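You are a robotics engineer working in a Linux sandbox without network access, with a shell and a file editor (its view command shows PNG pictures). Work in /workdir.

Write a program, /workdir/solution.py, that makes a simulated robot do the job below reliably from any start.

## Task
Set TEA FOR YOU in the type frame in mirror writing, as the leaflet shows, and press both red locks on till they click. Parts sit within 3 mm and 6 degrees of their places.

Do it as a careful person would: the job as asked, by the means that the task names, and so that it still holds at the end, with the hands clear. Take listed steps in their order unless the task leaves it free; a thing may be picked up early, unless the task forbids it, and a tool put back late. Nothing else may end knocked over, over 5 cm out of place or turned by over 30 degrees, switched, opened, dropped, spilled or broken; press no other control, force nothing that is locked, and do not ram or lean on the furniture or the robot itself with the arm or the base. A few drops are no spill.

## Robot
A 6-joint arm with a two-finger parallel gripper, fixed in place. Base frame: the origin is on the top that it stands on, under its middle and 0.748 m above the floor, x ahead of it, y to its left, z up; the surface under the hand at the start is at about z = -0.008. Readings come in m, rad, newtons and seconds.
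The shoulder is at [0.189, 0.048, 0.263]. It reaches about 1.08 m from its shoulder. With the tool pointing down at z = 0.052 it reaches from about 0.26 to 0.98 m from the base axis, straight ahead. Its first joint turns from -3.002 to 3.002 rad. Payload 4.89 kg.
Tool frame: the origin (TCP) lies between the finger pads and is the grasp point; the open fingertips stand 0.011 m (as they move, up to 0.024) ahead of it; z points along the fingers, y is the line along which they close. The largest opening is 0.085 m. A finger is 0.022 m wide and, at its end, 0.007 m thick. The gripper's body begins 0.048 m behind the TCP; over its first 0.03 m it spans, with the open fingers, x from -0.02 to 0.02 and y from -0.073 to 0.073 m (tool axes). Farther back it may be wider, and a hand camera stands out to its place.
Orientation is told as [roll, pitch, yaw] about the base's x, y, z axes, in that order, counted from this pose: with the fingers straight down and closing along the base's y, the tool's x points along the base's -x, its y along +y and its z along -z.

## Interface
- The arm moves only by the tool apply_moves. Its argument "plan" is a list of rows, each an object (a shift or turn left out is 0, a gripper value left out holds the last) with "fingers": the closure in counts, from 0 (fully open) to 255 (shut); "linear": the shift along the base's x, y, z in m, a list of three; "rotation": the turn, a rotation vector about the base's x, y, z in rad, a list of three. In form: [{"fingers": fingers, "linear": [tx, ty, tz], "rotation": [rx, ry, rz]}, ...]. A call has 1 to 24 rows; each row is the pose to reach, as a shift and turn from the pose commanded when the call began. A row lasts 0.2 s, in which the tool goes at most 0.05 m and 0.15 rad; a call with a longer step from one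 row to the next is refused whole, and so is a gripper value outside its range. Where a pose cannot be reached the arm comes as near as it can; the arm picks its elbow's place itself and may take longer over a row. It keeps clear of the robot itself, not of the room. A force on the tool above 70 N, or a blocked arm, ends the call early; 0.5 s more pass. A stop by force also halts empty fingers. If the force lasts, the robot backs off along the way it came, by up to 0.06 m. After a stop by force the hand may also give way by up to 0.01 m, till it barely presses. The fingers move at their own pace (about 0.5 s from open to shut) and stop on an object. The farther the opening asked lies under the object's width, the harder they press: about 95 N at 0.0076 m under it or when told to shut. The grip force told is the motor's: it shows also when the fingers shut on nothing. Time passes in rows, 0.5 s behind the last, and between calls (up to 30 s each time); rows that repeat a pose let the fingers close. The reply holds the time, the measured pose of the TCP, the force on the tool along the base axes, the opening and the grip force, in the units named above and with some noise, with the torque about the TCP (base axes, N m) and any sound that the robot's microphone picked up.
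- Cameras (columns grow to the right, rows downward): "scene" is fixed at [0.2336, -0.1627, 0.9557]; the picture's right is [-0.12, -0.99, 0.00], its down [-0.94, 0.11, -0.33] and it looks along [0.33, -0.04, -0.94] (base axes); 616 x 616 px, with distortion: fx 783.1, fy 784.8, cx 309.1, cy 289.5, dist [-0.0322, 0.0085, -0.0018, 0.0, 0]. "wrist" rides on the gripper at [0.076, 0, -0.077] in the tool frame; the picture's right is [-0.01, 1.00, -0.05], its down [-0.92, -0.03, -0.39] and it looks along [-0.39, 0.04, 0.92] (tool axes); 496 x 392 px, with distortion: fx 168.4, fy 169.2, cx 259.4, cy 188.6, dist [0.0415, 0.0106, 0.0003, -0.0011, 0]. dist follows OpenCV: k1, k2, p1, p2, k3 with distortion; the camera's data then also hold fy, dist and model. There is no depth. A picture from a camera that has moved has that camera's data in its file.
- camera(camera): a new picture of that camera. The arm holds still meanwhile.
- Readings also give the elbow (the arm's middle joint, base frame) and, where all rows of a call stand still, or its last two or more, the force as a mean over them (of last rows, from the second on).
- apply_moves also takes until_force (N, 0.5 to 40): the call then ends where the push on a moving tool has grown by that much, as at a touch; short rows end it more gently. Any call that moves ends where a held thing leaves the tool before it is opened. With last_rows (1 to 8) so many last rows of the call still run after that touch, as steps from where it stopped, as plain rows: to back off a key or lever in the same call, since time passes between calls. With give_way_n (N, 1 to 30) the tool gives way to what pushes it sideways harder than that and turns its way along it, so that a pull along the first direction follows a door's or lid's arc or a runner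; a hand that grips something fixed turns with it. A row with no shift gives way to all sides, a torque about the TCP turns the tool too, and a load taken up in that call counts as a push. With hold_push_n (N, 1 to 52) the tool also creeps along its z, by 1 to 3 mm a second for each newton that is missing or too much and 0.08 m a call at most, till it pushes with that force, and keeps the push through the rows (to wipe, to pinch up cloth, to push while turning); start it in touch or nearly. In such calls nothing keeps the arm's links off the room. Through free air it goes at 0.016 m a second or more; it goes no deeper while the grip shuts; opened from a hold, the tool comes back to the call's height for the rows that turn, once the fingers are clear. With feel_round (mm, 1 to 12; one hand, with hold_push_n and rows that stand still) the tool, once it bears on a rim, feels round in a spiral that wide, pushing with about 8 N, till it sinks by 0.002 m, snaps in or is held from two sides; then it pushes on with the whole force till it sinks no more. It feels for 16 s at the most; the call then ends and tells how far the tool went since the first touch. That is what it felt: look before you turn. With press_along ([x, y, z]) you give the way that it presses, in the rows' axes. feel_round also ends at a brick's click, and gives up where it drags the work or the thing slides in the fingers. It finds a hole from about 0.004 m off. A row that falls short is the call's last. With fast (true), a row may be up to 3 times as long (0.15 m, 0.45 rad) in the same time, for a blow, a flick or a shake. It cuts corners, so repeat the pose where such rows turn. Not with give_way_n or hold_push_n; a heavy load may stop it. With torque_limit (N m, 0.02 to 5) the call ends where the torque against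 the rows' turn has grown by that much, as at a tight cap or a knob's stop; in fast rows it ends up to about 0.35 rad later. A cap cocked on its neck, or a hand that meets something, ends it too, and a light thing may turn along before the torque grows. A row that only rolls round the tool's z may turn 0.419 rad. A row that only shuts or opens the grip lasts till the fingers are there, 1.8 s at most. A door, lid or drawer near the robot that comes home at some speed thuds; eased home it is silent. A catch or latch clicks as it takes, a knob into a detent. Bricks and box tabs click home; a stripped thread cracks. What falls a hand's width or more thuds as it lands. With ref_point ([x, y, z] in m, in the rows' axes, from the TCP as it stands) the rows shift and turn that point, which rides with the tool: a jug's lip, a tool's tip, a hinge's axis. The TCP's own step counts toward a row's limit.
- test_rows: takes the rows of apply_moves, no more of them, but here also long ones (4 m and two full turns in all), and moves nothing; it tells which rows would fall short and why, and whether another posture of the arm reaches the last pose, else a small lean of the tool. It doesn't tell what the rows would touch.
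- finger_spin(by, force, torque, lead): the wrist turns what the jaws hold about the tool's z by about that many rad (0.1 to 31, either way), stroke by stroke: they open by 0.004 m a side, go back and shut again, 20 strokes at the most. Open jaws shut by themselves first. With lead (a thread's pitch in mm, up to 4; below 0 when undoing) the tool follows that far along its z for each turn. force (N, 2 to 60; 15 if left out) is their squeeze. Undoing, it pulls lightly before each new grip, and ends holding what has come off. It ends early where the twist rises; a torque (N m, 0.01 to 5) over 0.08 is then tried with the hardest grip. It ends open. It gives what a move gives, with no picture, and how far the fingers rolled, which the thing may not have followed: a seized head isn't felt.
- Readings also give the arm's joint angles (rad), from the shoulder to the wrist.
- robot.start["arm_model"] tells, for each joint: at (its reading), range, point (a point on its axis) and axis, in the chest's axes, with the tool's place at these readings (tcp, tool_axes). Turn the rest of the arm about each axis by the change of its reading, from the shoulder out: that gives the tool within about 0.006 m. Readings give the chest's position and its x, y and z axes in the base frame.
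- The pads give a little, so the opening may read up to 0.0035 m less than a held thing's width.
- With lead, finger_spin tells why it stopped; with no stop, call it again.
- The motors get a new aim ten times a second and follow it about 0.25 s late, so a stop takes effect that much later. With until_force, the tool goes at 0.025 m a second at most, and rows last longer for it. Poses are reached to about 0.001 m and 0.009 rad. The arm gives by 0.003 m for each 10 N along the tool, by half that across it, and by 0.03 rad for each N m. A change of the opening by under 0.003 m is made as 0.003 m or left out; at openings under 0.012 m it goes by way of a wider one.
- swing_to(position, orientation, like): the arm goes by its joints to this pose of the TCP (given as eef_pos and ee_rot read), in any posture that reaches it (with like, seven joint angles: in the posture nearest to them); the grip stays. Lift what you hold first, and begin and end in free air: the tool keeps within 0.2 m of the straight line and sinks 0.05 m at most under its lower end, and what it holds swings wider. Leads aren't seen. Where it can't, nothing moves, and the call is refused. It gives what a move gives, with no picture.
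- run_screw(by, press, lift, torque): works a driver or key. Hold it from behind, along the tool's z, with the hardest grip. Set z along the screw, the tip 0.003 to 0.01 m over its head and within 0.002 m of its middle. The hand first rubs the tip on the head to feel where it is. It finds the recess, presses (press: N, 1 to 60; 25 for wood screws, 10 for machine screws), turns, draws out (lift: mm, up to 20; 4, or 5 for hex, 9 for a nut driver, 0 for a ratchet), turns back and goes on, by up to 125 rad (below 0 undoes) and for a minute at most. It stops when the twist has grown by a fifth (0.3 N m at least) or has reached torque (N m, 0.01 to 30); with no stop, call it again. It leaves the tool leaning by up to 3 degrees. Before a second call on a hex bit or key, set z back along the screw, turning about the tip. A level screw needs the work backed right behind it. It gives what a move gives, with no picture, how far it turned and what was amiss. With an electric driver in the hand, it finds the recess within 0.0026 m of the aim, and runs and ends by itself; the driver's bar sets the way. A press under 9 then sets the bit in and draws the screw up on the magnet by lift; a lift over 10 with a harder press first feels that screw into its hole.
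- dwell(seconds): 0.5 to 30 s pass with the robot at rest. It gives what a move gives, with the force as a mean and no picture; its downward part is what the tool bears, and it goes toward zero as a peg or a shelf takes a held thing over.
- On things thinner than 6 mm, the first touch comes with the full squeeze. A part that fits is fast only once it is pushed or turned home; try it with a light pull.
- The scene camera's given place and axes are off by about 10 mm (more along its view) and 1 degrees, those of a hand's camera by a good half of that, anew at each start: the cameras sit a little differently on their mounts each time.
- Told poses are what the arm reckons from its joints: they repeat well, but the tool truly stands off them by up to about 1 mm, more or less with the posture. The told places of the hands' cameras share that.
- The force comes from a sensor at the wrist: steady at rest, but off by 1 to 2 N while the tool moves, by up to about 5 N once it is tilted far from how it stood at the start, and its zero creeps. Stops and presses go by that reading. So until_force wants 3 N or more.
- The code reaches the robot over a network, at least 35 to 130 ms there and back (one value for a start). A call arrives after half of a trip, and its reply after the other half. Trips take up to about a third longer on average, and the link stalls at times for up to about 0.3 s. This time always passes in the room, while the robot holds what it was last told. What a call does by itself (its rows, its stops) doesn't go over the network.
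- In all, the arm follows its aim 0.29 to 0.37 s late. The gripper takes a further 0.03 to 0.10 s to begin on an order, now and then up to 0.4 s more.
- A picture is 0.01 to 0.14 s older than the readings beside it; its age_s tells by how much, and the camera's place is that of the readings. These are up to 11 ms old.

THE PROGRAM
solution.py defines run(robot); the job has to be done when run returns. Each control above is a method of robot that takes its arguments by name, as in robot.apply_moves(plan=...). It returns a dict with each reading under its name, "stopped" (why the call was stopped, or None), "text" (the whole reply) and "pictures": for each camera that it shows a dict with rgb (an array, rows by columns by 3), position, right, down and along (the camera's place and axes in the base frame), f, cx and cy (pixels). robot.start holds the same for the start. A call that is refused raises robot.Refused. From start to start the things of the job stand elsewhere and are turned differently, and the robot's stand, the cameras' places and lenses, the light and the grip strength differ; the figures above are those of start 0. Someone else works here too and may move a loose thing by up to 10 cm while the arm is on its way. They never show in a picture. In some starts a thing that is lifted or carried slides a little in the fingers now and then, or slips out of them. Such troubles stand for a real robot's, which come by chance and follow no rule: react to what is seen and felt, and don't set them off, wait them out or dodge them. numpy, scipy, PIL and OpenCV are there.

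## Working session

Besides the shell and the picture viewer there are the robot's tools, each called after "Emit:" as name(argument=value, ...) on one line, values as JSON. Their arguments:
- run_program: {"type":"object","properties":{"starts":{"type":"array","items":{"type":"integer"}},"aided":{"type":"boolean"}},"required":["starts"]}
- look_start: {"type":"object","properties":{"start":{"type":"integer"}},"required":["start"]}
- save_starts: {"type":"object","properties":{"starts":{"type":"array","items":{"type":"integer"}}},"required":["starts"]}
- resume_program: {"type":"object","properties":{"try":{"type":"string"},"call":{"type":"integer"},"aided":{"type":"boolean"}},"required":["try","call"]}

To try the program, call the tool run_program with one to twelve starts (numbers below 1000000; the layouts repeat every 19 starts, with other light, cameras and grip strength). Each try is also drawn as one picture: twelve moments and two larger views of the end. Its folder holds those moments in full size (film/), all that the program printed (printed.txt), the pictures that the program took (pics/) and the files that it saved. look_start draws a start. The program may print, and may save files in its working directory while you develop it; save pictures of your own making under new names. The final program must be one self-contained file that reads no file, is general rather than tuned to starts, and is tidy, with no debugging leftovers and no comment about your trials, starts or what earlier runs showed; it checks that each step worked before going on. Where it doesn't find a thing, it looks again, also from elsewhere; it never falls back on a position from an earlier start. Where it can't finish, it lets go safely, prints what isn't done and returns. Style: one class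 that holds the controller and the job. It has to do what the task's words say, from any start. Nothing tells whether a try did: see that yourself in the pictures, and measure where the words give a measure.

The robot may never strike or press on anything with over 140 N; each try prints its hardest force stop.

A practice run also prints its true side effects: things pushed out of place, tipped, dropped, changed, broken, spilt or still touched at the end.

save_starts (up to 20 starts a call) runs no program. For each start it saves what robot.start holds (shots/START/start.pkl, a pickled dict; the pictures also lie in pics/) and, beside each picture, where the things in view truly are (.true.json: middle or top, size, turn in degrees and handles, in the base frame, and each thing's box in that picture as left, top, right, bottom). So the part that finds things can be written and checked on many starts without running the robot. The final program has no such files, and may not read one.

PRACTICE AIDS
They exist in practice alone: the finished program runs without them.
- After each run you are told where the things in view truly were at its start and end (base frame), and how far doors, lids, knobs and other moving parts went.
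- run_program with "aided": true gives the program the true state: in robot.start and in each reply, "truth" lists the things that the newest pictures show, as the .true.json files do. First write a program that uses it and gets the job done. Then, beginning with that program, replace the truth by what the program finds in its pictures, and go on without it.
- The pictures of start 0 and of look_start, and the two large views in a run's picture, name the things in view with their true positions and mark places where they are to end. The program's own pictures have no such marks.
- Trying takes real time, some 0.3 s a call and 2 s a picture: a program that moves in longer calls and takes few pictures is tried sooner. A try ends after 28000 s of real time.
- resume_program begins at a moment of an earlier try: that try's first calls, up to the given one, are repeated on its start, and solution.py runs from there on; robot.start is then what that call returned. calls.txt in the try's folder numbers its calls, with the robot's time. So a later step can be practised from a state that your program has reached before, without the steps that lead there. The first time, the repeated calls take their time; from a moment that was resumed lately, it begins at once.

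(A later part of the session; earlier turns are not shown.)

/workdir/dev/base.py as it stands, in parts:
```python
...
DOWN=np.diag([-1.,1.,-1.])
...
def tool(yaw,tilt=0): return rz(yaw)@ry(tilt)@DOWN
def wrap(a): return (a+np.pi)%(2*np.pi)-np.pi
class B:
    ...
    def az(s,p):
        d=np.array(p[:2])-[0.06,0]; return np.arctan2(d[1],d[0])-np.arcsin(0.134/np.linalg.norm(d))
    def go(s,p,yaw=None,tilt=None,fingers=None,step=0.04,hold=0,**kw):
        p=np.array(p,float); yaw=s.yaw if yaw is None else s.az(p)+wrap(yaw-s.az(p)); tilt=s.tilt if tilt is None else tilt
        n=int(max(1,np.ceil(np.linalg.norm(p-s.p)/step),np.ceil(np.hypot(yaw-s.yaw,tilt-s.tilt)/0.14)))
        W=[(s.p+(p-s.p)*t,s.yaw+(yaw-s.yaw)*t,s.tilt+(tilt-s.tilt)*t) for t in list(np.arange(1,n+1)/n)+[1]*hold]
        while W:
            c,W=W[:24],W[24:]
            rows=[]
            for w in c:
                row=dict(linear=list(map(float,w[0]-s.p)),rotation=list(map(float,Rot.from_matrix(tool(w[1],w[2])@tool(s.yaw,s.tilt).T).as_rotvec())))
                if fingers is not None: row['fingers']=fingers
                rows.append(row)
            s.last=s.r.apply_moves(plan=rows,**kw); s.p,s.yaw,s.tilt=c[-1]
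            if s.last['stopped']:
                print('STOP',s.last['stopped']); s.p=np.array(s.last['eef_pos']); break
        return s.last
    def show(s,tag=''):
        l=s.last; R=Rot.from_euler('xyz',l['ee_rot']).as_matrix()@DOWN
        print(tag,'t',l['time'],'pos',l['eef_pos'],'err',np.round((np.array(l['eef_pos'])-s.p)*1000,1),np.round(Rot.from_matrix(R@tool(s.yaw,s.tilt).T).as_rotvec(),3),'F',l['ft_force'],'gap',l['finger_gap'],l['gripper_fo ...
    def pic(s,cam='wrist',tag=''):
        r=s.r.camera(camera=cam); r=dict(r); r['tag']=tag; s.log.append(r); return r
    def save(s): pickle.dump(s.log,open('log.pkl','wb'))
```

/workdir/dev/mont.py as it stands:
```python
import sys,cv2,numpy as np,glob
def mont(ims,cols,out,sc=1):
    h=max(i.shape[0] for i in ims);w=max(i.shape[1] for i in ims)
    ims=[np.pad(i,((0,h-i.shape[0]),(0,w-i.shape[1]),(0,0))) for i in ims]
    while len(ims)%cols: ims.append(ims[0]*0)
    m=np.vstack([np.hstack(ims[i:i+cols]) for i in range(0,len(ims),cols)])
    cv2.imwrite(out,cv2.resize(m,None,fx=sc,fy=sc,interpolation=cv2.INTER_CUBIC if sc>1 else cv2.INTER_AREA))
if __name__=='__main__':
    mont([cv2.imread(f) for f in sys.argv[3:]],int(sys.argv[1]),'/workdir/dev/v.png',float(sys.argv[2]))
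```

View /workdir/dev/v.png

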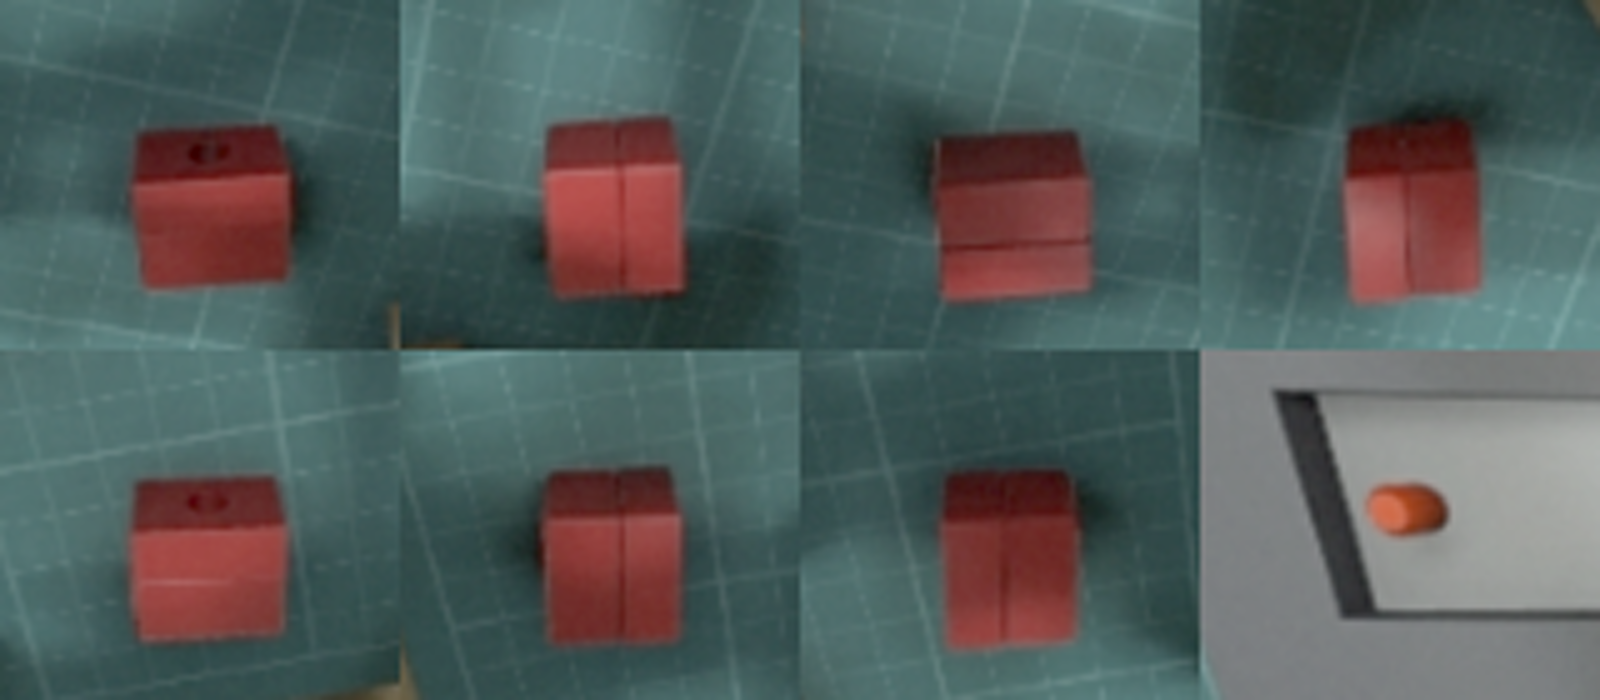

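```bash
cd /workdir; cat > dev/cam.py <<'E'
import numpy as np, cv2, pickle
from scipy.spatial.transform import Rotation as Rot
class Cam:
    def __init__(s,p,fix=np.zeros(6)):
        s.rgb=p['rgb']; s.p0=np.array(p['position'],float); R=np.column_stack([p['right'],p['down'],p['along']]); s.R0=Rot.from_matrix(R).as_matrix()
        s.f=np.array([p['f'],p.get('fy',p['f'])]); s.c=np.array([p['cx'],p['cy']]); s.d=np.array(p.get('dist',np.zeros(5)),float); s.set(fix)
    def set(s,fix):
        s.p=s.p0+s.R0@fix[:3]; s.R=s.R0@Rot.from_rotvec(fix[3:6]).as_matrix()
    def proj(s,P):
        q=(np.asarray(P)-s.p)@s.R; z=np.maximum(q[...,2],1e-3); x=q[...,0]/z; y=q[...,1]/z; r=x*x+y*y; k1,k2,p1,p2,k3=s.d
        rr=np.minimum(r,3.); g=1+rr*(k1+rr*(k2+rr*k3))
        return np.stack([x*g+2*p1*x*y+p2*(rr+2*x*x),y*g+p1*(rr+2*y*y)+2*p2*x*y],-1)*s.f+s.c
    def ray(s,uv):
        K=np.array([[s.f[0],0,s.c[0]],[0,s.f[1],s.c[1]],[0,0,1]]); n=cv2.undistortPoints(np.array(uv,float).reshape(-1,1,2),K,s.d).reshape(-1,2)
        return np.c_[n,np.ones(len(n))]@s.R.T
    def hit(s,uv,z):
        r=s.ray(uv); return s.p+r*((z-s.p[2])/r[:,2:])
    def patch(s,o,ex,ey,w,h,res):
        u=(np.arange(w)-(w-1)/2)*res; v=-(np.arange(h)-(h-1)/2)*res
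        P=np.array(o)+u[None,:,None]*np.array(ex)+v[:,None,None]*np.array(ey)
        return cv2.remap(s.rgb,s.proj(P).astype('float32'),None,cv2.INTER_CUBIC)
E
python3 -c "
import sys; sys.path.insert(0,'dev')
from cam import *
c=Cam(pickle.load(open('shots/2/start.pkl','rb'))['pictures']['scene'])
P=c.hit([[271,282],[319,259],[386,330],[336,358]],0.024);print(P,P.mean(0),np.degrees(np.arctan2(*(P[3]-P[0])[1::-1])))"
cat dev/base.py > solution.py; cat >> solution.py <<'E'
def run(robot):
    b=B(robot); T=b.truth
    c=np.array([0.16,-0.565,0.024]); a=np.radians(-106)
    def view(t,yaw,tilt,dist,off=0.0):
        R=tool(yaw,tilt); d=R@np.array([-np.sin(0.43+off),0,np.cos(0.43+off)]); cam=np.array(t)-d*dist
        p=cam-R@np.array([0.078,0,-0.077]); b.go(p,yaw,tilt); b.show()
    b.go([c[0],c[1],0.3],a)
    for yaw,tilt,d in [(0,0,.17),(.8,0,.15),(1.57,0,.135),(2.3,0,.15),(1.57,-0.45,.16),(1.57,0.35,.13),(0,-0.5,.17),(0,0.35,.13),(-1.57,0,.2),(-2.4,0.2,.16),(0,0,.28)]:
        view(c,a+yaw,tilt,d,-0.1); b.pic(tag='frame')
    b.go([-0.02,-0.62,0.2],-0.8,0); b.pic('scene','hand')
    b.go(b.p,0.8,0,fingers=185); b.pic('scene','hand')
    b.go([0.02,-0.62,0.16],-0.8,-0.9); b.pic('scene','hand')
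    b.go(b.p,-0.8,0,fingers=0)
    T=T+[dict(name='p',centre=[0.035,-0.745,0.02],foot_top_z=[0.009,0.031]),dict(name='l',centre=[0.14,-0.29,0.02],foot_top_z=[0.009,0.031])]
    for t in T:
        top=[*t['centre'][:2],t['foot_top_z'][1]]
        for dy in (-0.6,0.6):
            view(top,a+1.57+dy,0.2,0.1,-0.15 if dy<0 else 0.15); b.pic(tag=t)
    b.save()
E
```

```text
[[ 0.12984582 -0.44767062  0.024     ]
 [ 0.2174182  -0.47336607  0.024     ]
 [ 0.1741577  -0.64191034  0.024     ]
 [ 0.08626045 -0.61708132  0.024     ]] [ 0.15192054 -0.54500709  0.024     ] -104.42794843870477
```

```bash
cd /workdir; sed -i 's/\[0.16,-0.565,0.024\]/[0.152,-0.55,0.024]/' solution.py
```

```text
(no output)
```

Emit:
run_program(starts=[2], aided=true)

```text
start 2: the program ran to its end; ended at 111 s after 94 calls; force stops 0; side effects: none; picture: runs/005_start2/film.png
truly, at the start (base frame, m): leaf block middle [0.208, -0.778, 0.02], turned 14.0 degrees; letter a block middle [0.001, -0.815, 0.02], turned 48.0 degrees; letter e block middle [0.076, -0.509, 0.02], turned -36.0 degrees; letter t block middle [0.08, -0.857, 0.02], turned -70.0 degrees; leaf block middle [0.261, -0.745, 0.02], turned 73.0 degrees; letter u block middle [-0.034, -0.637, 0.009], turned -119.0 degrees; letter o block middle [0.247, -0.275, 0.02], turned 142.0 degrees; letter y block middle [0.289, -0.546, 0.02], turned 174.0 degrees; space block middle [0.159, -0.679, 0.017], turned -12.0 degrees; letter r block middle [0.09, -0.737, 0.02], turned 32.0 degrees; letter o block middle [0.183, -0.356, 0.02], turned 176.0 degrees; letter f block middle [0.095, -0.475, 0.02], turned -117.0 degrees; red lock middle [0.338, -0.473, 0.016], turned 128.0 degrees; red lock middle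 [0.295, -0.449, 0.016], turned -139.0 degrees
truly, at the end (base frame, m): leaf block middle [0.208, -0.778, 0.02], turned 14.0 degrees; letter a block middle [0.001, -0.815, 0.02], turned 48.0 degrees; letter e block middle [0.076, -0.509, 0.02], turned -36.0 degrees; letter t block middle [0.08, -0.857, 0.02], turned -70.0 degrees; leaf block middle [0.261, -0.745, 0.02], turned 73.0 degrees; letter u block middle [-0.034, -0.637, 0.009], turned -119.0 degrees; letter o block middle [0.247, -0.275, 0.02], turned 142.0 degrees; letter y block middle [0.289, -0.546, 0.02], turned 174.0 degrees; space block middle [0.159, -0.679, 0.017], turned -12.0 degrees; letter r block middle [0.09, -0.737, 0.02], turned 32.0 degrees; letter o block middle [0.183, -0.356, 0.02], turned 176.0 degrees; letter f block middle [0.095, -0.475, 0.02], turned -117.0 degrees; red lock middle [0.338, -0.473, 0.016], turned 128.0 degrees; red lock middle [0.295, -0.449, 0.016], turned -139.0 degrees; type frame middle [0.156, -0.563, 0.016], turned -104.0 degrees; teal project board middle [0.175, -0.567, 0.003], turned -104.0 degrees
0, -1.3] gap 0.0847 0.0
 t 70.8 pos [0.1046, -0.2011, 0.1393] err [-176.3  114.9   99.6] [ 0.923 -0.388  0.92 ] F [-2.6, -2.1, -1.0] gap 0.0847 0.0
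 t 71.8 pos [0.1045, -0.2011, 0.1393] err [-165.3   66.3  106.4] [ 0.945  0.189 -0.191] F [-2.7, -2.4, -1.0] gap 0.0847 0.1
 t 74.3 pos [0.1573, -0.521, 0.1462] err [-165.6   66.   106.5] [ 0.523 -0.813 -0.189] F [-2.6, -3.6, -0.1] gap 0.0847 0.1
 t 76.8 pos [0.1466, -0.4726, 0.1396] err [-165.2   65.8  106.7] [ 0.941  0.189 -0.188] F [-2.6, -2.1, -1.0] gap 0.0847 0.1
 t 79.4 pos [0.0274, -0.6541, 0.1417] err [-165.5   65.9  107. ] [ 0.518 -0.817 -0.191] F [-2.2, -3.6, -0.1] gap 0.0847 0.0
 t 81.9 pos [0.0166, -0.6061, 0.1347] err [-165.2   65.3  106.8] [ 0.947  0.191 -0.195] F [-2.8, -1.8, -0.9] gap 0.0847 0.0
 t 84.4 pos [-0.0419, -0.7121, 0.1461] err [-165.8   65.9  106.4] [ 0.525 -0.814 -0.19 ] F [-2.6, -3.7, -0.2] gap 0.0847 0.1
 t 85.3 pos [-0.0411, -0.7065, 0.1453] err [-153.9   22.9  112.4] [ 0.959 -0.381 -1.228] F [-2.4, -3.7, -0.5] gap 0.0847 0.0
 t 87.2 pos [-0.0072, -0.5974, 0.1481] err [-224.1 -200.4  108.4] [ 0.378 -0.892 -0.492] F [-1.5, -3.8, 0.3] gap 0.0847 0.2
 t 89.7 pos [-0.0181, -0.549, 0.1413] err [-223.9 -200.6  108.4] [ 0.966  0.027 -0.495] F [-3.1, -2.5, -0.8] gap 0.0847 0.0
 t 92.2 pos [-0.095, -0.7162, 0.1483] err [-223.9 -200.2  108.6] [ 0.378 -0.895 -0.495] F [-1.6, -3.4, -0.5] gap 0.0847 0.1
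 t 93.5 pos [-0.097, -0.7042, 0.146] err [-214.8 -236.8  113.1] [ 0.939 -0.447 -1.347] F [-2.1, -3.3, 0.2] gap 0.0847 0.1
 t 96.3 pos [0.1577, -0.7505, 0.1455] err [-214.2 -236.5  112.8] [-0.075 -1.039 -1.345] F [2.2, -3.0, 0.9] gap 0.0847 0.0
 t 98.8 pos [0.1465, -0.7012, 0.1391] err [-214.3 -235.8  113.2] [ 0.944 -0.449 -1.352] F [-2.2, -3.7, -0.4] gap 0.0847 0.0
 t 101.3 pos [0.1147, -0.7268, 0.1462] err [-214.2 -236.8  113.5] [-0.073 -1.04  -1.348] F [1.9, -2.9, 0.8] gap 0.0847 0.2
 t 103.8 pos [0.104, -0.6782, 0.1397] err [-213.8 -236.8  113.8] [ 0.94  -0.449 -1.345] F [-1.7, -3.7, 0.0] gap 0.0847 0.0
 t 105.9 pos [-0.0321, -0.8645, 0.1464] err [-101.   -78.5  106.7] [ 0.192 -0.967 -0.851] F [-0.1, -3.5, 0.9] gap 0.0847 0.1
 t 106.8 pos [-0.0319, -0.8632, 0.1464] err [ -89.7 -125.8  113.5] [ 0.82  -0.799 -1.93 ] F [0.0, -3.6, 0.9] gap 0.0847 0.1
 t 108.7 pos [0.0047, -0.7361, 0.1494] err [-169.2 -405.1  109.7] [ 0.007 -1.023 -1.187] F [1.8, -4.0, 0.9] gap 0.0847 0.0
 t 111.3 pos [-0.0066, -0.6881, 0.1427] err [-169.4 -405.7  109.8] [ 0.953 -0.357 -1.187] F [-2.7, -3.7, 0.1] gap 0.0847 0.1
```

```bash
cd /workdir; cut -c1-110 runs/005_start2/printed.txt | sed -n '1,3p;9,16p;25,29p'; python3 dev/mont.py 3 1 $(ls runs/005_start2/pics/*scene.png | sed -n '2,4p')
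```

```text
 t 5.1 pos [0.1452, -0.5721, 0.1077] err [-0.5 -0.1 -0.1] [-0.001 -0.002 -0.003] F [0.6, 0.2, 0.5] gap 0.0851 
 t 7.1 pos [0.166, -0.5757, 0.0885] err [-0.6 -0.2 -0.4] [0.004 0.    0.002] F [0.1, -0.6, 0.3] gap 0.0851 0.0
 t 9.0 pos [0.1838, -0.5598, 0.0744] err [-1.1 -0.3 -0.3] [-0.003 -0.003  0.002] F [0.4, -0.2, -0.1] gap 0.085
 t 23.6 pos [0.1387, -0.5463, 0.1363] err [-0.6  0.1  0.1] [-0.004  0.001 -0.002] F [0.8, 0.0, 0.2] gap 0.0851
 t 25.7 pos [0.1337, -0.514, 0.0915] err [-0.3 -0.2 -0.2] [-0.002  0.001 -0.003] F [1.0, -0.8, 0.2] gap 0.0851
 t 30.0 pos [0.1552, -0.5376, 0.2114] err [-0.3  0.2 -0.5] [0.    0.    0.002] F [0.7, 0.0, -0.1] gap 0.0851 0
 t 40.9 pos [0.0849, -0.7087, 0.1398] err [-157.   110.3  100.1] [ 0.981 -0.286  1.145] F [-2.2, -0.7, -1.0] g
 t 43.4 pos [0.075, -0.6627, 0.1337] err [-155.8  107.7  100.8] [0.645 0.787 1.076] F [1.7, -0.4, -0.8] gap 0.
 t 45.8 pos [-0.0969, -0.7372, 0.1401] err [-131.8  118.8  100.4] [ 0.996 -0.243  1.216] F [-1.8, -1.2, -0.9] 
 t 47.9 pos [-0.1028, -0.7046, 0.1349] err [-126.6  102.8  102. ] [0.721 0.682 0.84 ] F [1.0, -0.4, -1.1] gap 
 t 50.5 pos [-0.0164, -0.4473, 0.1419] err [-126.3  102.7  102.2] [ 0.894 -0.42   0.843] F [-3.0, -1.9, -0.8] 
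 t 71.8 pos [0.1045, -0.2011, 0.1393] err [-165.3   66.3  106.4] [ 0.945  0.189 -0.191] F [-2.7, -2.4, -1.0] g
 t 74.3 pos [0.1573, -0.521, 0.1462] err [-165.6   66.   106.5] [ 0.523 -0.813 -0.189] F [-2.6, -3.6, -0.1] ga
 t 76.8 pos [0.1466, -0.4726, 0.1396] err [-165.2   65.8  106.7] [ 0.941  0.189 -0.188] F [-2.6, -2.1, -1.0] g
 t 79.4 pos [0.0274, -0.6541, 0.1417] err [-165.5   65.9  107. ] [ 0.518 -0.817 -0.191] F [-2.2, -3.6, -0.1] g
 t 81.9 pos [0.0166, -0.6061, 0.1347] err [-165.2   65.3  106.8] [ 0.947  0.191 -0.195] F [-2.8, -1.8, -0.9] g
```

View /workdir/dev/v.png

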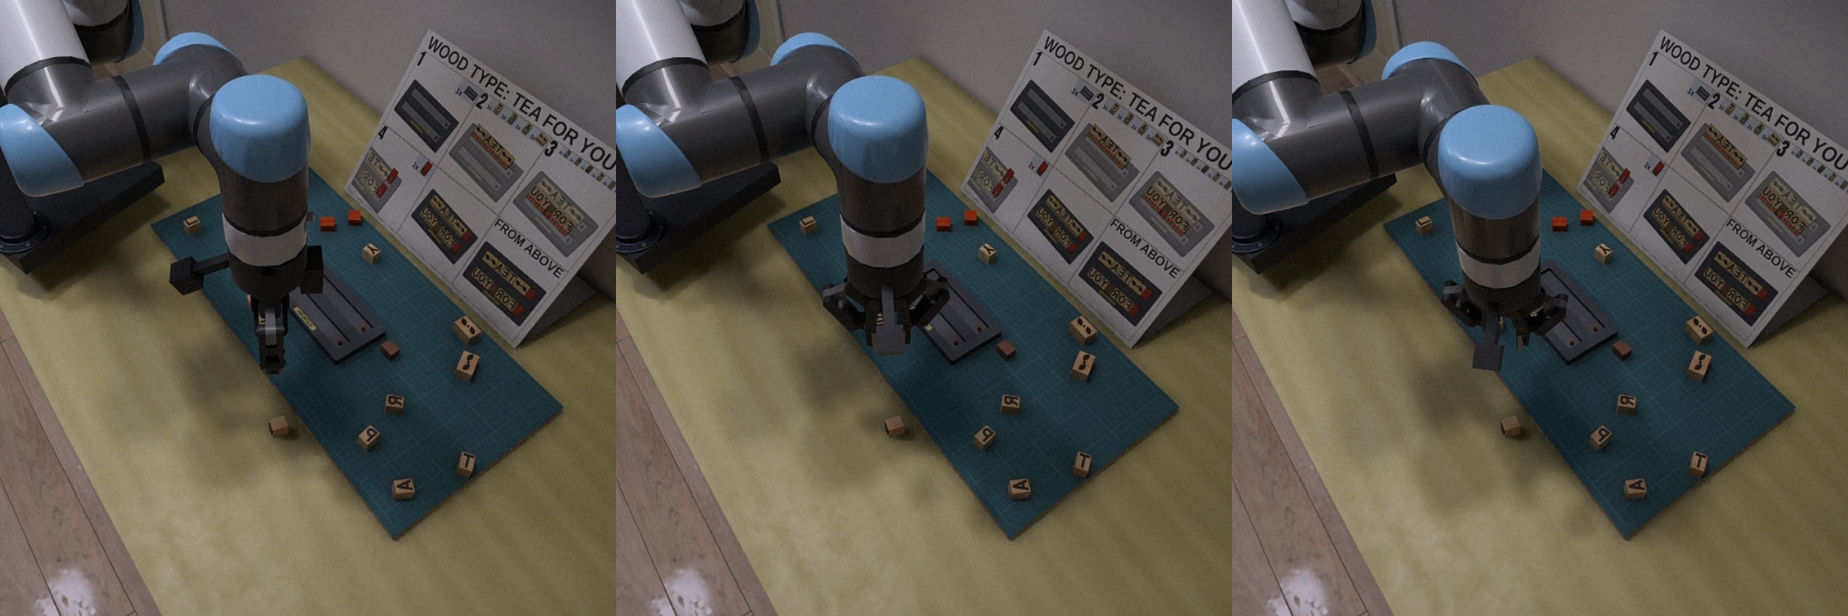

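```bash
cd /workdir; python3 - <<'E'
s=open('dev/base.py').read()
s=s.replace("""            if s.last['stopped']:
                print('STOP',s.last['stopped']); s.p=np.array(s.last['eef_pos']); break
""","""            R=Rot.from_euler('xyz',s.last['ee_rot']).as_matrix()@DOWN
            if s.last['stopped'] or np.linalg.norm(s.p-s.last['eef_pos'])>0.004 or Rot.from_matrix(R@tool(s.yaw,s.tilt).T).magnitude()>0.03:
                print('STOP',s.last['stopped'],s.extra()); s.p=np.array(s.last['eef_pos']); e=s.last['ee_rot']; s.yaw=s.az(s.p)+wrap(e[2]-s.az(s.p)); s.tilt=e[1]; break
""")
s+='''    def extra(s): return [l for l in s.last['text'].split('\\n') if l.split(':')[0] not in ('time','eef_pos','ee_rot','ft_force','ft_torque','finger_gap','gripper_force','elbow','chest position','chest axes','joint angles') and not l.startswith('joints allow')]
'''
open('dev/base.py','w').write(s)
E
cat dev/base.py > solution.py; cat >> solution.py <<'E'
def run(robot):
    b=B(robot); T=b.truth
    a=np.radians(-104)
    def view(t,yaw,tilt,dist,off=0.0):
        R=tool(yaw,tilt); d=R@np.array([-np.sin(0.43+off),0,np.cos(0.43+off)]); cam=np.array(t)-d*dist
        p=cam-R@np.array([0.078,0,-0.077]); p[2]=max(p[2],0.062); b.go(p,yaw,tilt)
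    for rows in ([dict(linear=[0,0,-0.1])],[dict(linear=[0,-0.3,-0.1]),dict(linear=[0,-0.6,-0.1])],[dict(linear=[0,0.4,-0.4])],[dict(rotation=[0,0,2.5])]):
        t=time.time(); r=robot.test_rows(plan=rows); print({k:v for k,v in r.items() if k!='truth'},time.time()-t)
    b.go([-0.02,-0.62,0.2],-0.8,0); b.show()
    b.go(b.p,0.8,0,fingers=185); b.show(); print(b.last['joint angles'])
    b.go([0.02,-0.62,0.16],-0.8,-0.9); b.show()
    b.go([0.02,-0.62,0.16],-0.8,0); b.show()
    b.go([0.02,-0.62,0.16],-0.8,-0.9); b.show()
    b.go(b.p,-0.8,0,fingers=0)
    b.go([-0.05,-0.68,0.36],-0.85,0)
    R=tool(-0.85); ax=R[:,0]
    robot.apply_moves(plan=[dict(rotation=list(ax*0.9*k/8)) for k in range(1,9)]); b.pic('scene',robot.apply_moves(plan=[dict(fingers=185)]*3))
    R2=Rot.from_rotvec(ax*0.9).as_matrix()@R
    robot.apply_moves(plan=[dict(rotation=list(R2[:,2]*1.57*k/12)) for k in range(1,13)]); b.pic('scene',robot.apply_moves(plan=[dict(fingers=185)]))
    robot.apply_moves(plan=[dict(rotation=list(-R2[:,2]*1.57*k/12),fingers=0) for k in range(1,13)])
    robot.apply_moves(plan=[dict(rotation=list(-ax*0.9*k/8)) for k in range(1,9)])
    T=[t for t in T if 'lock' not in t['name']]+[dict(name='p',centre=[0.035,-0.745,0.02],foot_top_z=[0.009,0.031]),dict(name='l',centre=[0.14,-0.29,0.02],foot_top_z=[0.009,0.031])]
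    for t in T:
        top=[*t['centre'][:2],t['foot_top_z'][1]]
        for dy in (-0.5,0.5):
            view(top,a+1.57+dy+(0.6 if t['name']=='l' else 0),0.1,0.11,-0.35 if dy<0 else -0.1); b.pic(tag=t)
    b.save()
E
```

```text
(no output)
```

Emit:
run_program(starts=[2], aided=true)

```text
start 2: the program ran to its end; ended at 29 s after 27 calls; force stops 0; side effects: none; picture: runs/006_start2/film.png
truly, at the start (base frame, m): leaf block middle [0.208, -0.778, 0.02], turned 14.0 degrees; letter a block middle [0.001, -0.815, 0.02], turned 48.0 degrees; letter e block middle [0.076, -0.509, 0.02], turned -36.0 degrees; letter t block middle [0.08, -0.857, 0.02], turned -70.0 degrees; leaf block middle [0.261, -0.745, 0.02], turned 73.0 degrees; letter u block middle [-0.034, -0.637, 0.009], turned -119.0 degrees; letter o block middle [0.247, -0.275, 0.02], turned 142.0 degrees; letter y block middle [0.289, -0.546, 0.02], turned 174.0 degrees; space block middle [0.159, -0.679, 0.017], turned -12.0 degrees; letter r block middle [0.09, -0.737, 0.02], turned 32.0 degrees; letter o block middle [0.183, -0.356, 0.02], turned 176.0 degrees; letter f block middle [0.095, -0.475, 0.02], turned -117.0 degrees; red lock middle [0.338, -0.473, 0.016], turned 128.0 degrees; red lock middle [0.295, -0.449, 0.016], turned -139.0 degrees
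truly, at the end (base frame, m): leaf block middle [0.208, -0.778, 0.02], turned 14.0 degrees; letter a block middle [0.001, -0.815, 0.02], turned 48.0 degrees; letter e block middle [0.076, -0.509, 0.02], turned -36.0 degrees; letter t block middle [0.08, -0.857, 0.02], turned -70.0 degrees; leaf block middle [0.261, -0.745, 0.02], turned 73.0 degrees; letter u block middle [-0.034, -0.637, 0.009], turned -119.0 degrees; letter o block middle [0.247, -0.275, 0.02], turned 142.0 degrees; letter y block middle [0.289, -0.546, 0.02], turned 174.0 degrees; space block middle [0.159, -0.679, 0.017], turned -12.0 degrees; letter r block middle [0.09, -0.737, 0.02], turned 32.0 degrees; letter o block middle [0.183, -0.356, 0.02], turned 176.0 degrees; letter f block middle [0.095, -0.475, 0.02], turned -117.0 degrees; red lock middle [0.338, -0.473, 0.016], turned 128.0 degrees; red lock middle [0.295, -0.449, 0.016], turned -139.0 degrees; letter l block middle [0.141, -0.284, 0.02], turned -104.0 degrees; type frame middle [0.156, -0.563, 0.016], turned -104.0 degrees
e reaches the last pose from here)", 'would fall short': "row 1 (row 1: the arm would meet the robot's body; short by 0.551 m and 0.0 rad; no clear posture reaches the last pose from here)", 'pictures': {}} 0.19691681861877441
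{'stopped': None, 'text': 'would fall short: row 1 (row 1: joint 6 at its end (1 is at the shoulder); short by 0.002 m and 1.431 rad; another posture of the arm reaches the last pose)', 'would fall short': 'row 1 (row 1: joint 6 at its end (1 is at the shoulder); short by 0.002 m and 1.431 rad; another posture of the arm reaches the last pose)', 'pictures': {}} 0.10711097717285156
STOP None ["out of reach, approached as far as the arm can: row 3 (row 3: the arm would meet the robot's body; short by 0.036 m and 0.122 rad)"]
 t 1.4 pos [-0.0463, -0.5907, 0.37] err [0. 0. 0.] [ 0.004 -0.001 -0.   ] F [0.6, 0.3, 0.2] gap 0.0851 0.0
 t 3.7 pos [-0.0465, -0.5904, 0.3698] err [-0.2  0.3 -0.2] [0.004 0.001 0.001] F [0.5, 0.0, 0.2] gap 0.0228 0.0
[-1.972, 0.236, 0.0, 1.501, 1.731, 1.574, -2.773]
STOP None ["out of reach, approached as far as the arm can: row 1 (row 1: the arm would meet the robot's body; short by 0.016 m and 0.14 rad)"]
 t 4.6 pos [-0.0465, -0.5904, 0.3699] err [0. 0. 0.] [0.003 0.003 0.   ] F [0.4, -0.2, 0.4] gap 0.0228 0.1
STOP None ["out of reach, approached as far as the arm can: row 1 (row 1: the arm would meet the robot's body; short by 0.014 m and 0.105 rad)"]
 t 5.4 pos [-0.0455, -0.5915, 0.3657] err [0. 0. 0.] [0.002 0.002 0.   ] F [0.5, 0.0, 0.5] gap 0.0228 0.0
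STOP None ["out of reach, approached as far as the arm can: row 1 (row 1: the arm would meet the robot's body; short by 0.017 m and 0.14 rad)"]
 t 6.3 pos [-0.0455, -0.5913, 0.3657] err [0. 0. 0.] [0.002 0.002 0.   ] F [0.7, 0.0, 0.4] gap 0.0228 0.1
STOP None ["out of reach, approached as far as the arm can: row 5 (row 5: the arm would meet the robot's body; short by 0.0 m and 0.087 rad)"]
STOP None ["out of reach, approached as far as the arm can: row 1 (row 1: the arm would meet the robot's body; short by 0.011 m and 0.122 rad)"]
STOP None ["out of reach, approached as far as the arm can: row 1 (row 1: the arm would meet the robot's body; short by 0.039 m and 0.087 rad)"]
STOP None ["out of reach, approached as far as the arm can: row 1 (row 1: the arm would meet the robot's body; short by 0.039 m and 0.017 rad)"]
STOP None ["out of reach, approached as far as the arm can: row 5 (row 5: the arm would meet the robot's body; short by 0.003 m and 0.052 rad)"]
```

View /workdir/runs/006_start2/film.png

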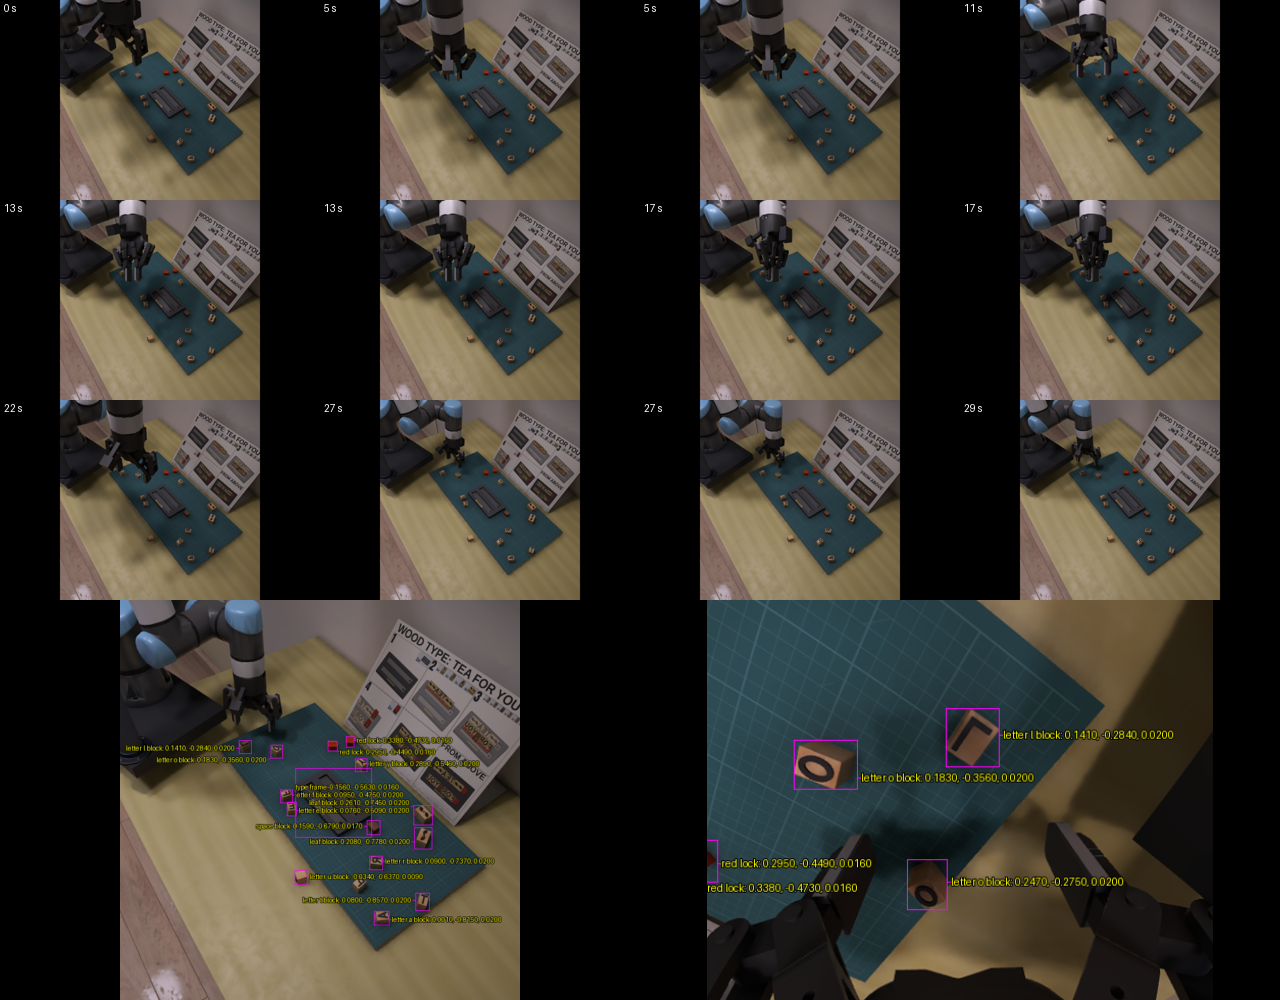

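```bash
cd /workdir; head -3 runs/006_start2/printed.txt | cut -c1-400; cat runs/006_start2/calls.txt | tail -8; python3 -c "
import pickle
for s in range(38):
    d=pickle.load(open(f'shots/{s}/start.pkl','rb')); print(s,d['joint angles'][:2],end='; ')"
```

```text
{'stopped': None, 'text': "would fall short: row 1 (row 1: the arm would meet the robot's body; short by 0.011 m and 0.0 rad; no clear posture reaches the last pose from here; it does with the tool turned by [-0.192, 0.192, 0.0] rad about the base axes)", 'would fall short': "row 1 (row 1: the arm would meet the robot's body; short by 0.011 m and 0.0 rad; no clear posture reaches the last pose fro
{'stopped': None, 'text': "would fall short: row 1, 2 (row 1: the arm would meet the robot's body; short by 0.306 m and 0.0 rad; no clear posture reaches the last pose from here)", 'would fall short': "row 1, 2 (row 1: the arm would meet the robot's body; short by 0.306 m and 0.0 rad; no clear posture reaches the last pose from here)", 'pictures': {}} 0.16884064674377441
{'stopped': None, 'text': "would fall short: row 1 (row 1: the arm would meet the robot's body; short by 0.551 m and 0.0 rad; no clear posture reaches the last pose from here)", 'would fall short': "row 1 (row 1: the arm would meet the robot's body; short by 0.551 m and 0.0 rad; no clear posture reaches the last pose from here)", 'pictures': {}} 0.19691681861877441
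20 23.0 s apply_moves
21 23.1 s camera
22 23.9 s apply_moves
23 23.9 s camera
24 27.2 s apply_moves
25 27.3 s camera
26 28.9 s apply_moves
27 29.0 s camera
0 [-1.216, 0.26]; 1 [-1.613, 0.335]; 2 [-1.998, 0.197]; 3 [1.539, 0.147]; 4 [-0.117, 0.129]; 5 [-1.185, 0.328]; 6 [-1.592, -0.14]; 7 [-1.562, 0.339]; 8 [-0.756, 0.026]; 9 [-0.435, 0.187]; 10 [-1.309, 0.274]; 11 [-0.569, 0.143]; 12 [-1.845, -0.03]; 13 [-0.737, -0.112]; 14 [-1.965, 0.731]; 15 [1.566, 0.194]; 16 [-1.157, 0.223]; 17 [-1.161, 0.086]; 18 [-0.677, -0.138]; 19 [-0.754, -0.136]; 20 [-0.674, -0.002]; 21 [-1.901, -0.131]; 22 [1.356, 0.161]; 23 [-1.47, 0.044]; 24 [-1.381, 0.126]; 25 [-1.237, 0.014]; 26 [-0.812, -0.204]; 27 [-1.833, 0.026]; 28 [-0.958, 0.044]; 29 [-0.92, 0.031]; 30 [-1.052, 0.291]; 31 [-1.421, 0.208]; 32 [-1.941, 0.74]; 33 [-0.686, 0.236]; 34 [0.935, 0.325]; 35 [-1.827, 0.14]; 36 [0.002, 0.148]; 37 [-1.965, 0.22]; 
```

```bash
cd /workdir; python3 -c "
import sys; sys.path.insert(0,'dev')
from cam import *
c=Cam(pickle.load(open('shots/12/start.pkl','rb'))['pictures']['scene'])
print(c.hit([[171,486],[286,360]],0.03))"
cat dev/base.py > solution.py; cat >> solution.py <<'E'
def run(robot):
    b=B(robot); T=b.truth
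    a=np.radians(165)
    def view(t,yaw,tilt,dist,off=0.0):
        R=tool(yaw,tilt); d=R@np.array([-np.sin(0.43+off),0,np.cos(0.43+off)]); cam=np.array(t)-d*dist
        p=cam-R@np.array([0.078,0,-0.077]); p[2]=max(p[2],0.062); b.go(p,yaw,tilt)
    b.go([0.3,-0.35,0.3]); b.go([0.5,-0.29,0.15],-1.08,0,fingers=150)
    R=tool(-1.08); ax=R[:,0]; w=0.47
    robot.apply_moves(plan=[dict(rotation=list(ax*w*k/8)) for k in range(1,9)]); b.pic('scene',robot.apply_moves(plan=[dict(fingers=150)]*3))
    robot.apply_moves(plan=[dict(rotation=list(-2*ax*w*k/8)) for k in range(1,9)]); b.pic('scene',robot.apply_moves(plan=[dict(fingers=150)]*3))
    robot.apply_moves(plan=[dict(rotation=list(ax*w*k/8)) for k in range(1,9)])
    b.go(b.p,-2.65,-0.0); b.go(b.p,-2.65,0.47); b.pic('scene',b.last); b.go(b.p,b.yaw,0,fingers=0)
    T=[t for t in T if 'block' in t['name']]
    for t in T:
        top=[*t['centre'][:2],t['foot_top_z'][1]]
        for dy in (-1.4,-0.9):
            view(top,a+1.57+dy,0.1,0.11,-0.35 if dy<-1 else 0.1); b.pic(tag=t)
        for u in b.log[-1]['truth']:
            if u['name']=='letter l block' and all(v['name']!=u['name'] for v in T): T.append(u)
    b.save()
E
```

```text
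[[ 0.61086806 -0.37848467  0.03      ]
 [ 0.35221768 -0.38350795  0.03      ]]
```

Emit:
run_program(starts=[12], aided=true)

```text
start 12: the program ran to its end; ended at 70 s after 69 calls; force stops 0; side effects: none; picture: runs/007_start12/film.png
truly, at the start (base frame, m): leaf block middle [0.233, -0.49, 0.021], turned 22.0 degrees; letter a block middle [0.204, -0.334, 0.021], turned 47.0 degrees; letter e block middle [0.362, -0.49, 0.021], turned -146.0 degrees; letter t block middle [0.524, -0.525, 0.021], turned -79.0 degrees; leaf block middle [0.489, -0.588, 0.021], turned 93.0 degrees; letter u block middle [0.068, -0.451, 0.021], turned -124.0 degrees; letter o block middle [0.571, -0.274, 0.009], turned 158.0 degrees; letter y block middle [0.148, -0.228, 0.021], turned 0.0 degrees; space block middle [0.128, -0.377, 0.018], turned 140.0 degrees; letter r block middle [0.406, -0.553, 0.021], turned -98.0 degrees; letter o block middle [0.627, -0.503, 0.021], turned -107.0 degrees; letter f block middle [0.289, -0.303, 0.021], turned -74.0 degrees; red lock middle [0.178, -0.441, 0.017], turned -91.0 degrees; red lock middle [0.242, -0.551, 0.017], turned -97.0 degrees; leaflet middle [0.254, -0.681, 0.13], turned 165.0 degrees; letter p block middle [0.151, -0.268, 0.021], turned 173.0 degrees
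truly, at the end (base frame, m): leaf block middle [0.233, -0.49, 0.021], turned 22.0 degrees; letter a block middle [0.204, -0.334, 0.021], turned 47.0 degrees; letter e block middle [0.362, -0.49, 0.021], turned -146.0 degrees; letter t block middle [0.524, -0.525, 0.021], turned -79.0 degrees; leaf block middle [0.489, -0.588, 0.021], turned 93.0 degrees; letter u block middle [0.068, -0.451, 0.021], turned -124.0 degrees; letter o block middle [0.571, -0.274, 0.009], turned 158.0 degrees; letter y block middle [0.148, -0.228, 0.021], turned 0.0 degrees; space block middle [0.128, -0.377, 0.018], turned 140.0 degrees; letter o block middle [0.627, -0.503, 0.021], turned -107.0 degrees; letter f block middle [0.289, -0.303, 0.021], turned -74.0 degrees; red lock middle [0.178, -0.441, 0.017], turned -91.0 degrees; red lock middle [0.242, -0.551, 0.017], turned -97.0 degrees; letter l block middle [0.607, -0.386, 0.021], turned 165.0 degrees; type frame middle [0.327, -0.4, 0.017], turned 165.0 degrees; teal project board middle [0.322, -0.42, 0.004], turned 165.0 degrees
STOP None ["out of reach, approached as far as the arm can: row 12 (row 12: the arm would meet the robot's body; short by 0.039 m and 0.035 rad)"]
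STOP None ["out of reach, approached as far as the arm can: row 1 (row 1: the arm would meet the robot's body; short by 0.005 m and 0.087 rad)"]
STOP None ["out of reach, approached as far as the arm can: row 9 (row 9: the arm would meet the robot's body; short by 0.025 m and 0.017 rad)"]
STOP None ["out of reach, approached as far as the arm can: row 1 (row 1: the arm would meet the robot's body; short by 0.031 m and 0.122 rad)"]
STOP None ["out of reach, approached as far as the arm can: row 2 (row 2: the arm would meet the robot's body; short by 0.009 m and 0.0 rad)"]
STOP None ["out of reach, approached as far as the arm can: row 1 (row 1: the arm would meet the robot's body; short by 0.032 m and 0.105 rad)"]
STOP None ["out of reach, approached as far as the arm can: row 3 (row 3: the arm would meet the robot's body; short by 0.021 m and 0.052 rad)"]
STOP None ["out of reach, approached as far as the arm can: row 1 (row 1: the arm would meet the robot's body; short by 0.023 m and 0.122 rad)"]
```

```bash
cd /workdir; cat > dev/g.py <<'E'
import sys; sys.path.insert(0,'dev')
from cam import *; from mont import mont; from base import *
L=pickle.load(open('runs/007_start12/log.pkl','rb'))
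ims=[]
for k,r in enumerate(L[:3]):
    c=Cam(r['pictures']['scene']); t=r['tag']; R=Rot.from_euler('xyz',t['ee_rot']).as_matrix()@DOWN; p=np.array(t['eef_pos'])
    print((p-c.p)@R/np.linalg.norm(p-c.p))
    im=c.patch(p-R[:,2]*0.1,R[:,0 if k<2 else 1],-R[:,2],560,640,0.0005)[:,:,::-1]
    im=(255*(im/255.)**0.55).astype('uint8').copy()
    for x in range(0,560,40): cv2.line(im,(x,0),(x,640),(0,255,255) if x==280 else (0,160,0))
    for y in range(0,640,40): cv2.line(im,(0,y),(560,y),(0,255,255) if y==520 else (0,160,0))
    ims.append(im)
mont(ims,3,'dev/v.png')
print(L[3].keys())
for r in L[3:]: print(r['tag']['name'],r['tag']['centre'],r['pictures']['wrist']['position'],r.get('joint angles'))
E
python3 dev/g.py
```

```text
[ 1.04444229e-04 -4.80914397e-01  8.76767547e-01]
[ 0.00296291 -0.99128964  0.13166654]
[-9.91588311e-01 -2.59229502e-04  1.29431660e-01]
dict_keys(['stopped', 'text', 'taken', 'truth', 'pictures', 'tag'])
leaf block [0.233, -0.49, 0.021] [ 0.2331 -0.4878  0.1505] None
leaf block [0.233, -0.49, 0.021] [ 0.2767 -0.4686  0.1501] None
letter a block [0.204, -0.334, 0.021] [ 0.204  -0.3313  0.1502] None
letter a block [0.204, -0.334, 0.021] [ 0.2475 -0.3119  0.1494] None
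letter e block [0.362, -0.49, 0.021] [ 0.3625 -0.4872  0.1505] None
letter e block [0.362, -0.49, 0.021] [ 0.4056 -0.4683  0.1501] None
letter t block [0.524, -0.525, 0.021] [ 0.5248 -0.5227  0.1503] None
letter t block [0.524, -0.525, 0.021] [ 0.5672 -0.5035  0.1502] None
leaf block [0.489, -0.588, 0.021] [ 0.4888 -0.5862  0.1505] None
leaf block [0.489, -0.588, 0.021] [ 0.532  -0.5659  0.15  ] None
letter u block [0.068, -0.451, 0.021] [ 0.1422 -0.4662  0.1498] None
letter u block [0.068, -0.451, 0.021] [ 0.1426 -0.466   0.1497] None
letter o block [0.571, -0.274, 0.009] [ 0.5705 -0.2707  0.1502] None
letter o block [0.571, -0.274, 0.009] [ 0.614  -0.252   0.1507] None
letter y block [0.148, -0.228, 0.021] [ 0.2901 -0.2325  0.1502] None
letter y block [0.148, -0.228, 0.021] [ 0.2902 -0.2327  0.15  ] None
space block [0.128, -0.377, 0.018] [ 0.2433 -0.2737  0.1511] None
space block [0.128, -0.377, 0.018] [ 0.2434 -0.2735  0.151 ] None
letter r block [0.406, -0.553, 0.021] [ 0.4073 -0.5512  0.1496] None
letter r block [0.406, -0.553, 0.021] [ 0.45   -0.5319  0.1494] None
letter o block [0.627, -0.503, 0.021] [ 0.6276 -0.5002  0.1498] None
letter o block [0.627, -0.503, 0.021] [ 0.6709 -0.4821  0.149 ] None
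letter f block [0.289, -0.303, 0.021] [ 0.2905 -0.2997  0.1501] None
letter f block [0.289, -0.303, 0.021] [ 0.3329 -0.2823  0.1497] None
letter p block [0.151, -0.268, 0.021] [ 0.2461 -0.273   0.1498] None
letter p block [0.151, -0.268, 0.021] [ 0.2464 -0.2731  0.1497] None
letter l block [0.607, -0.386, 0.021] [ 0.6076 -0.3832  0.1497] None
letter l block [0.607, -0.386, 0.021] [ 0.6499 -0.365   0.1495] None
```

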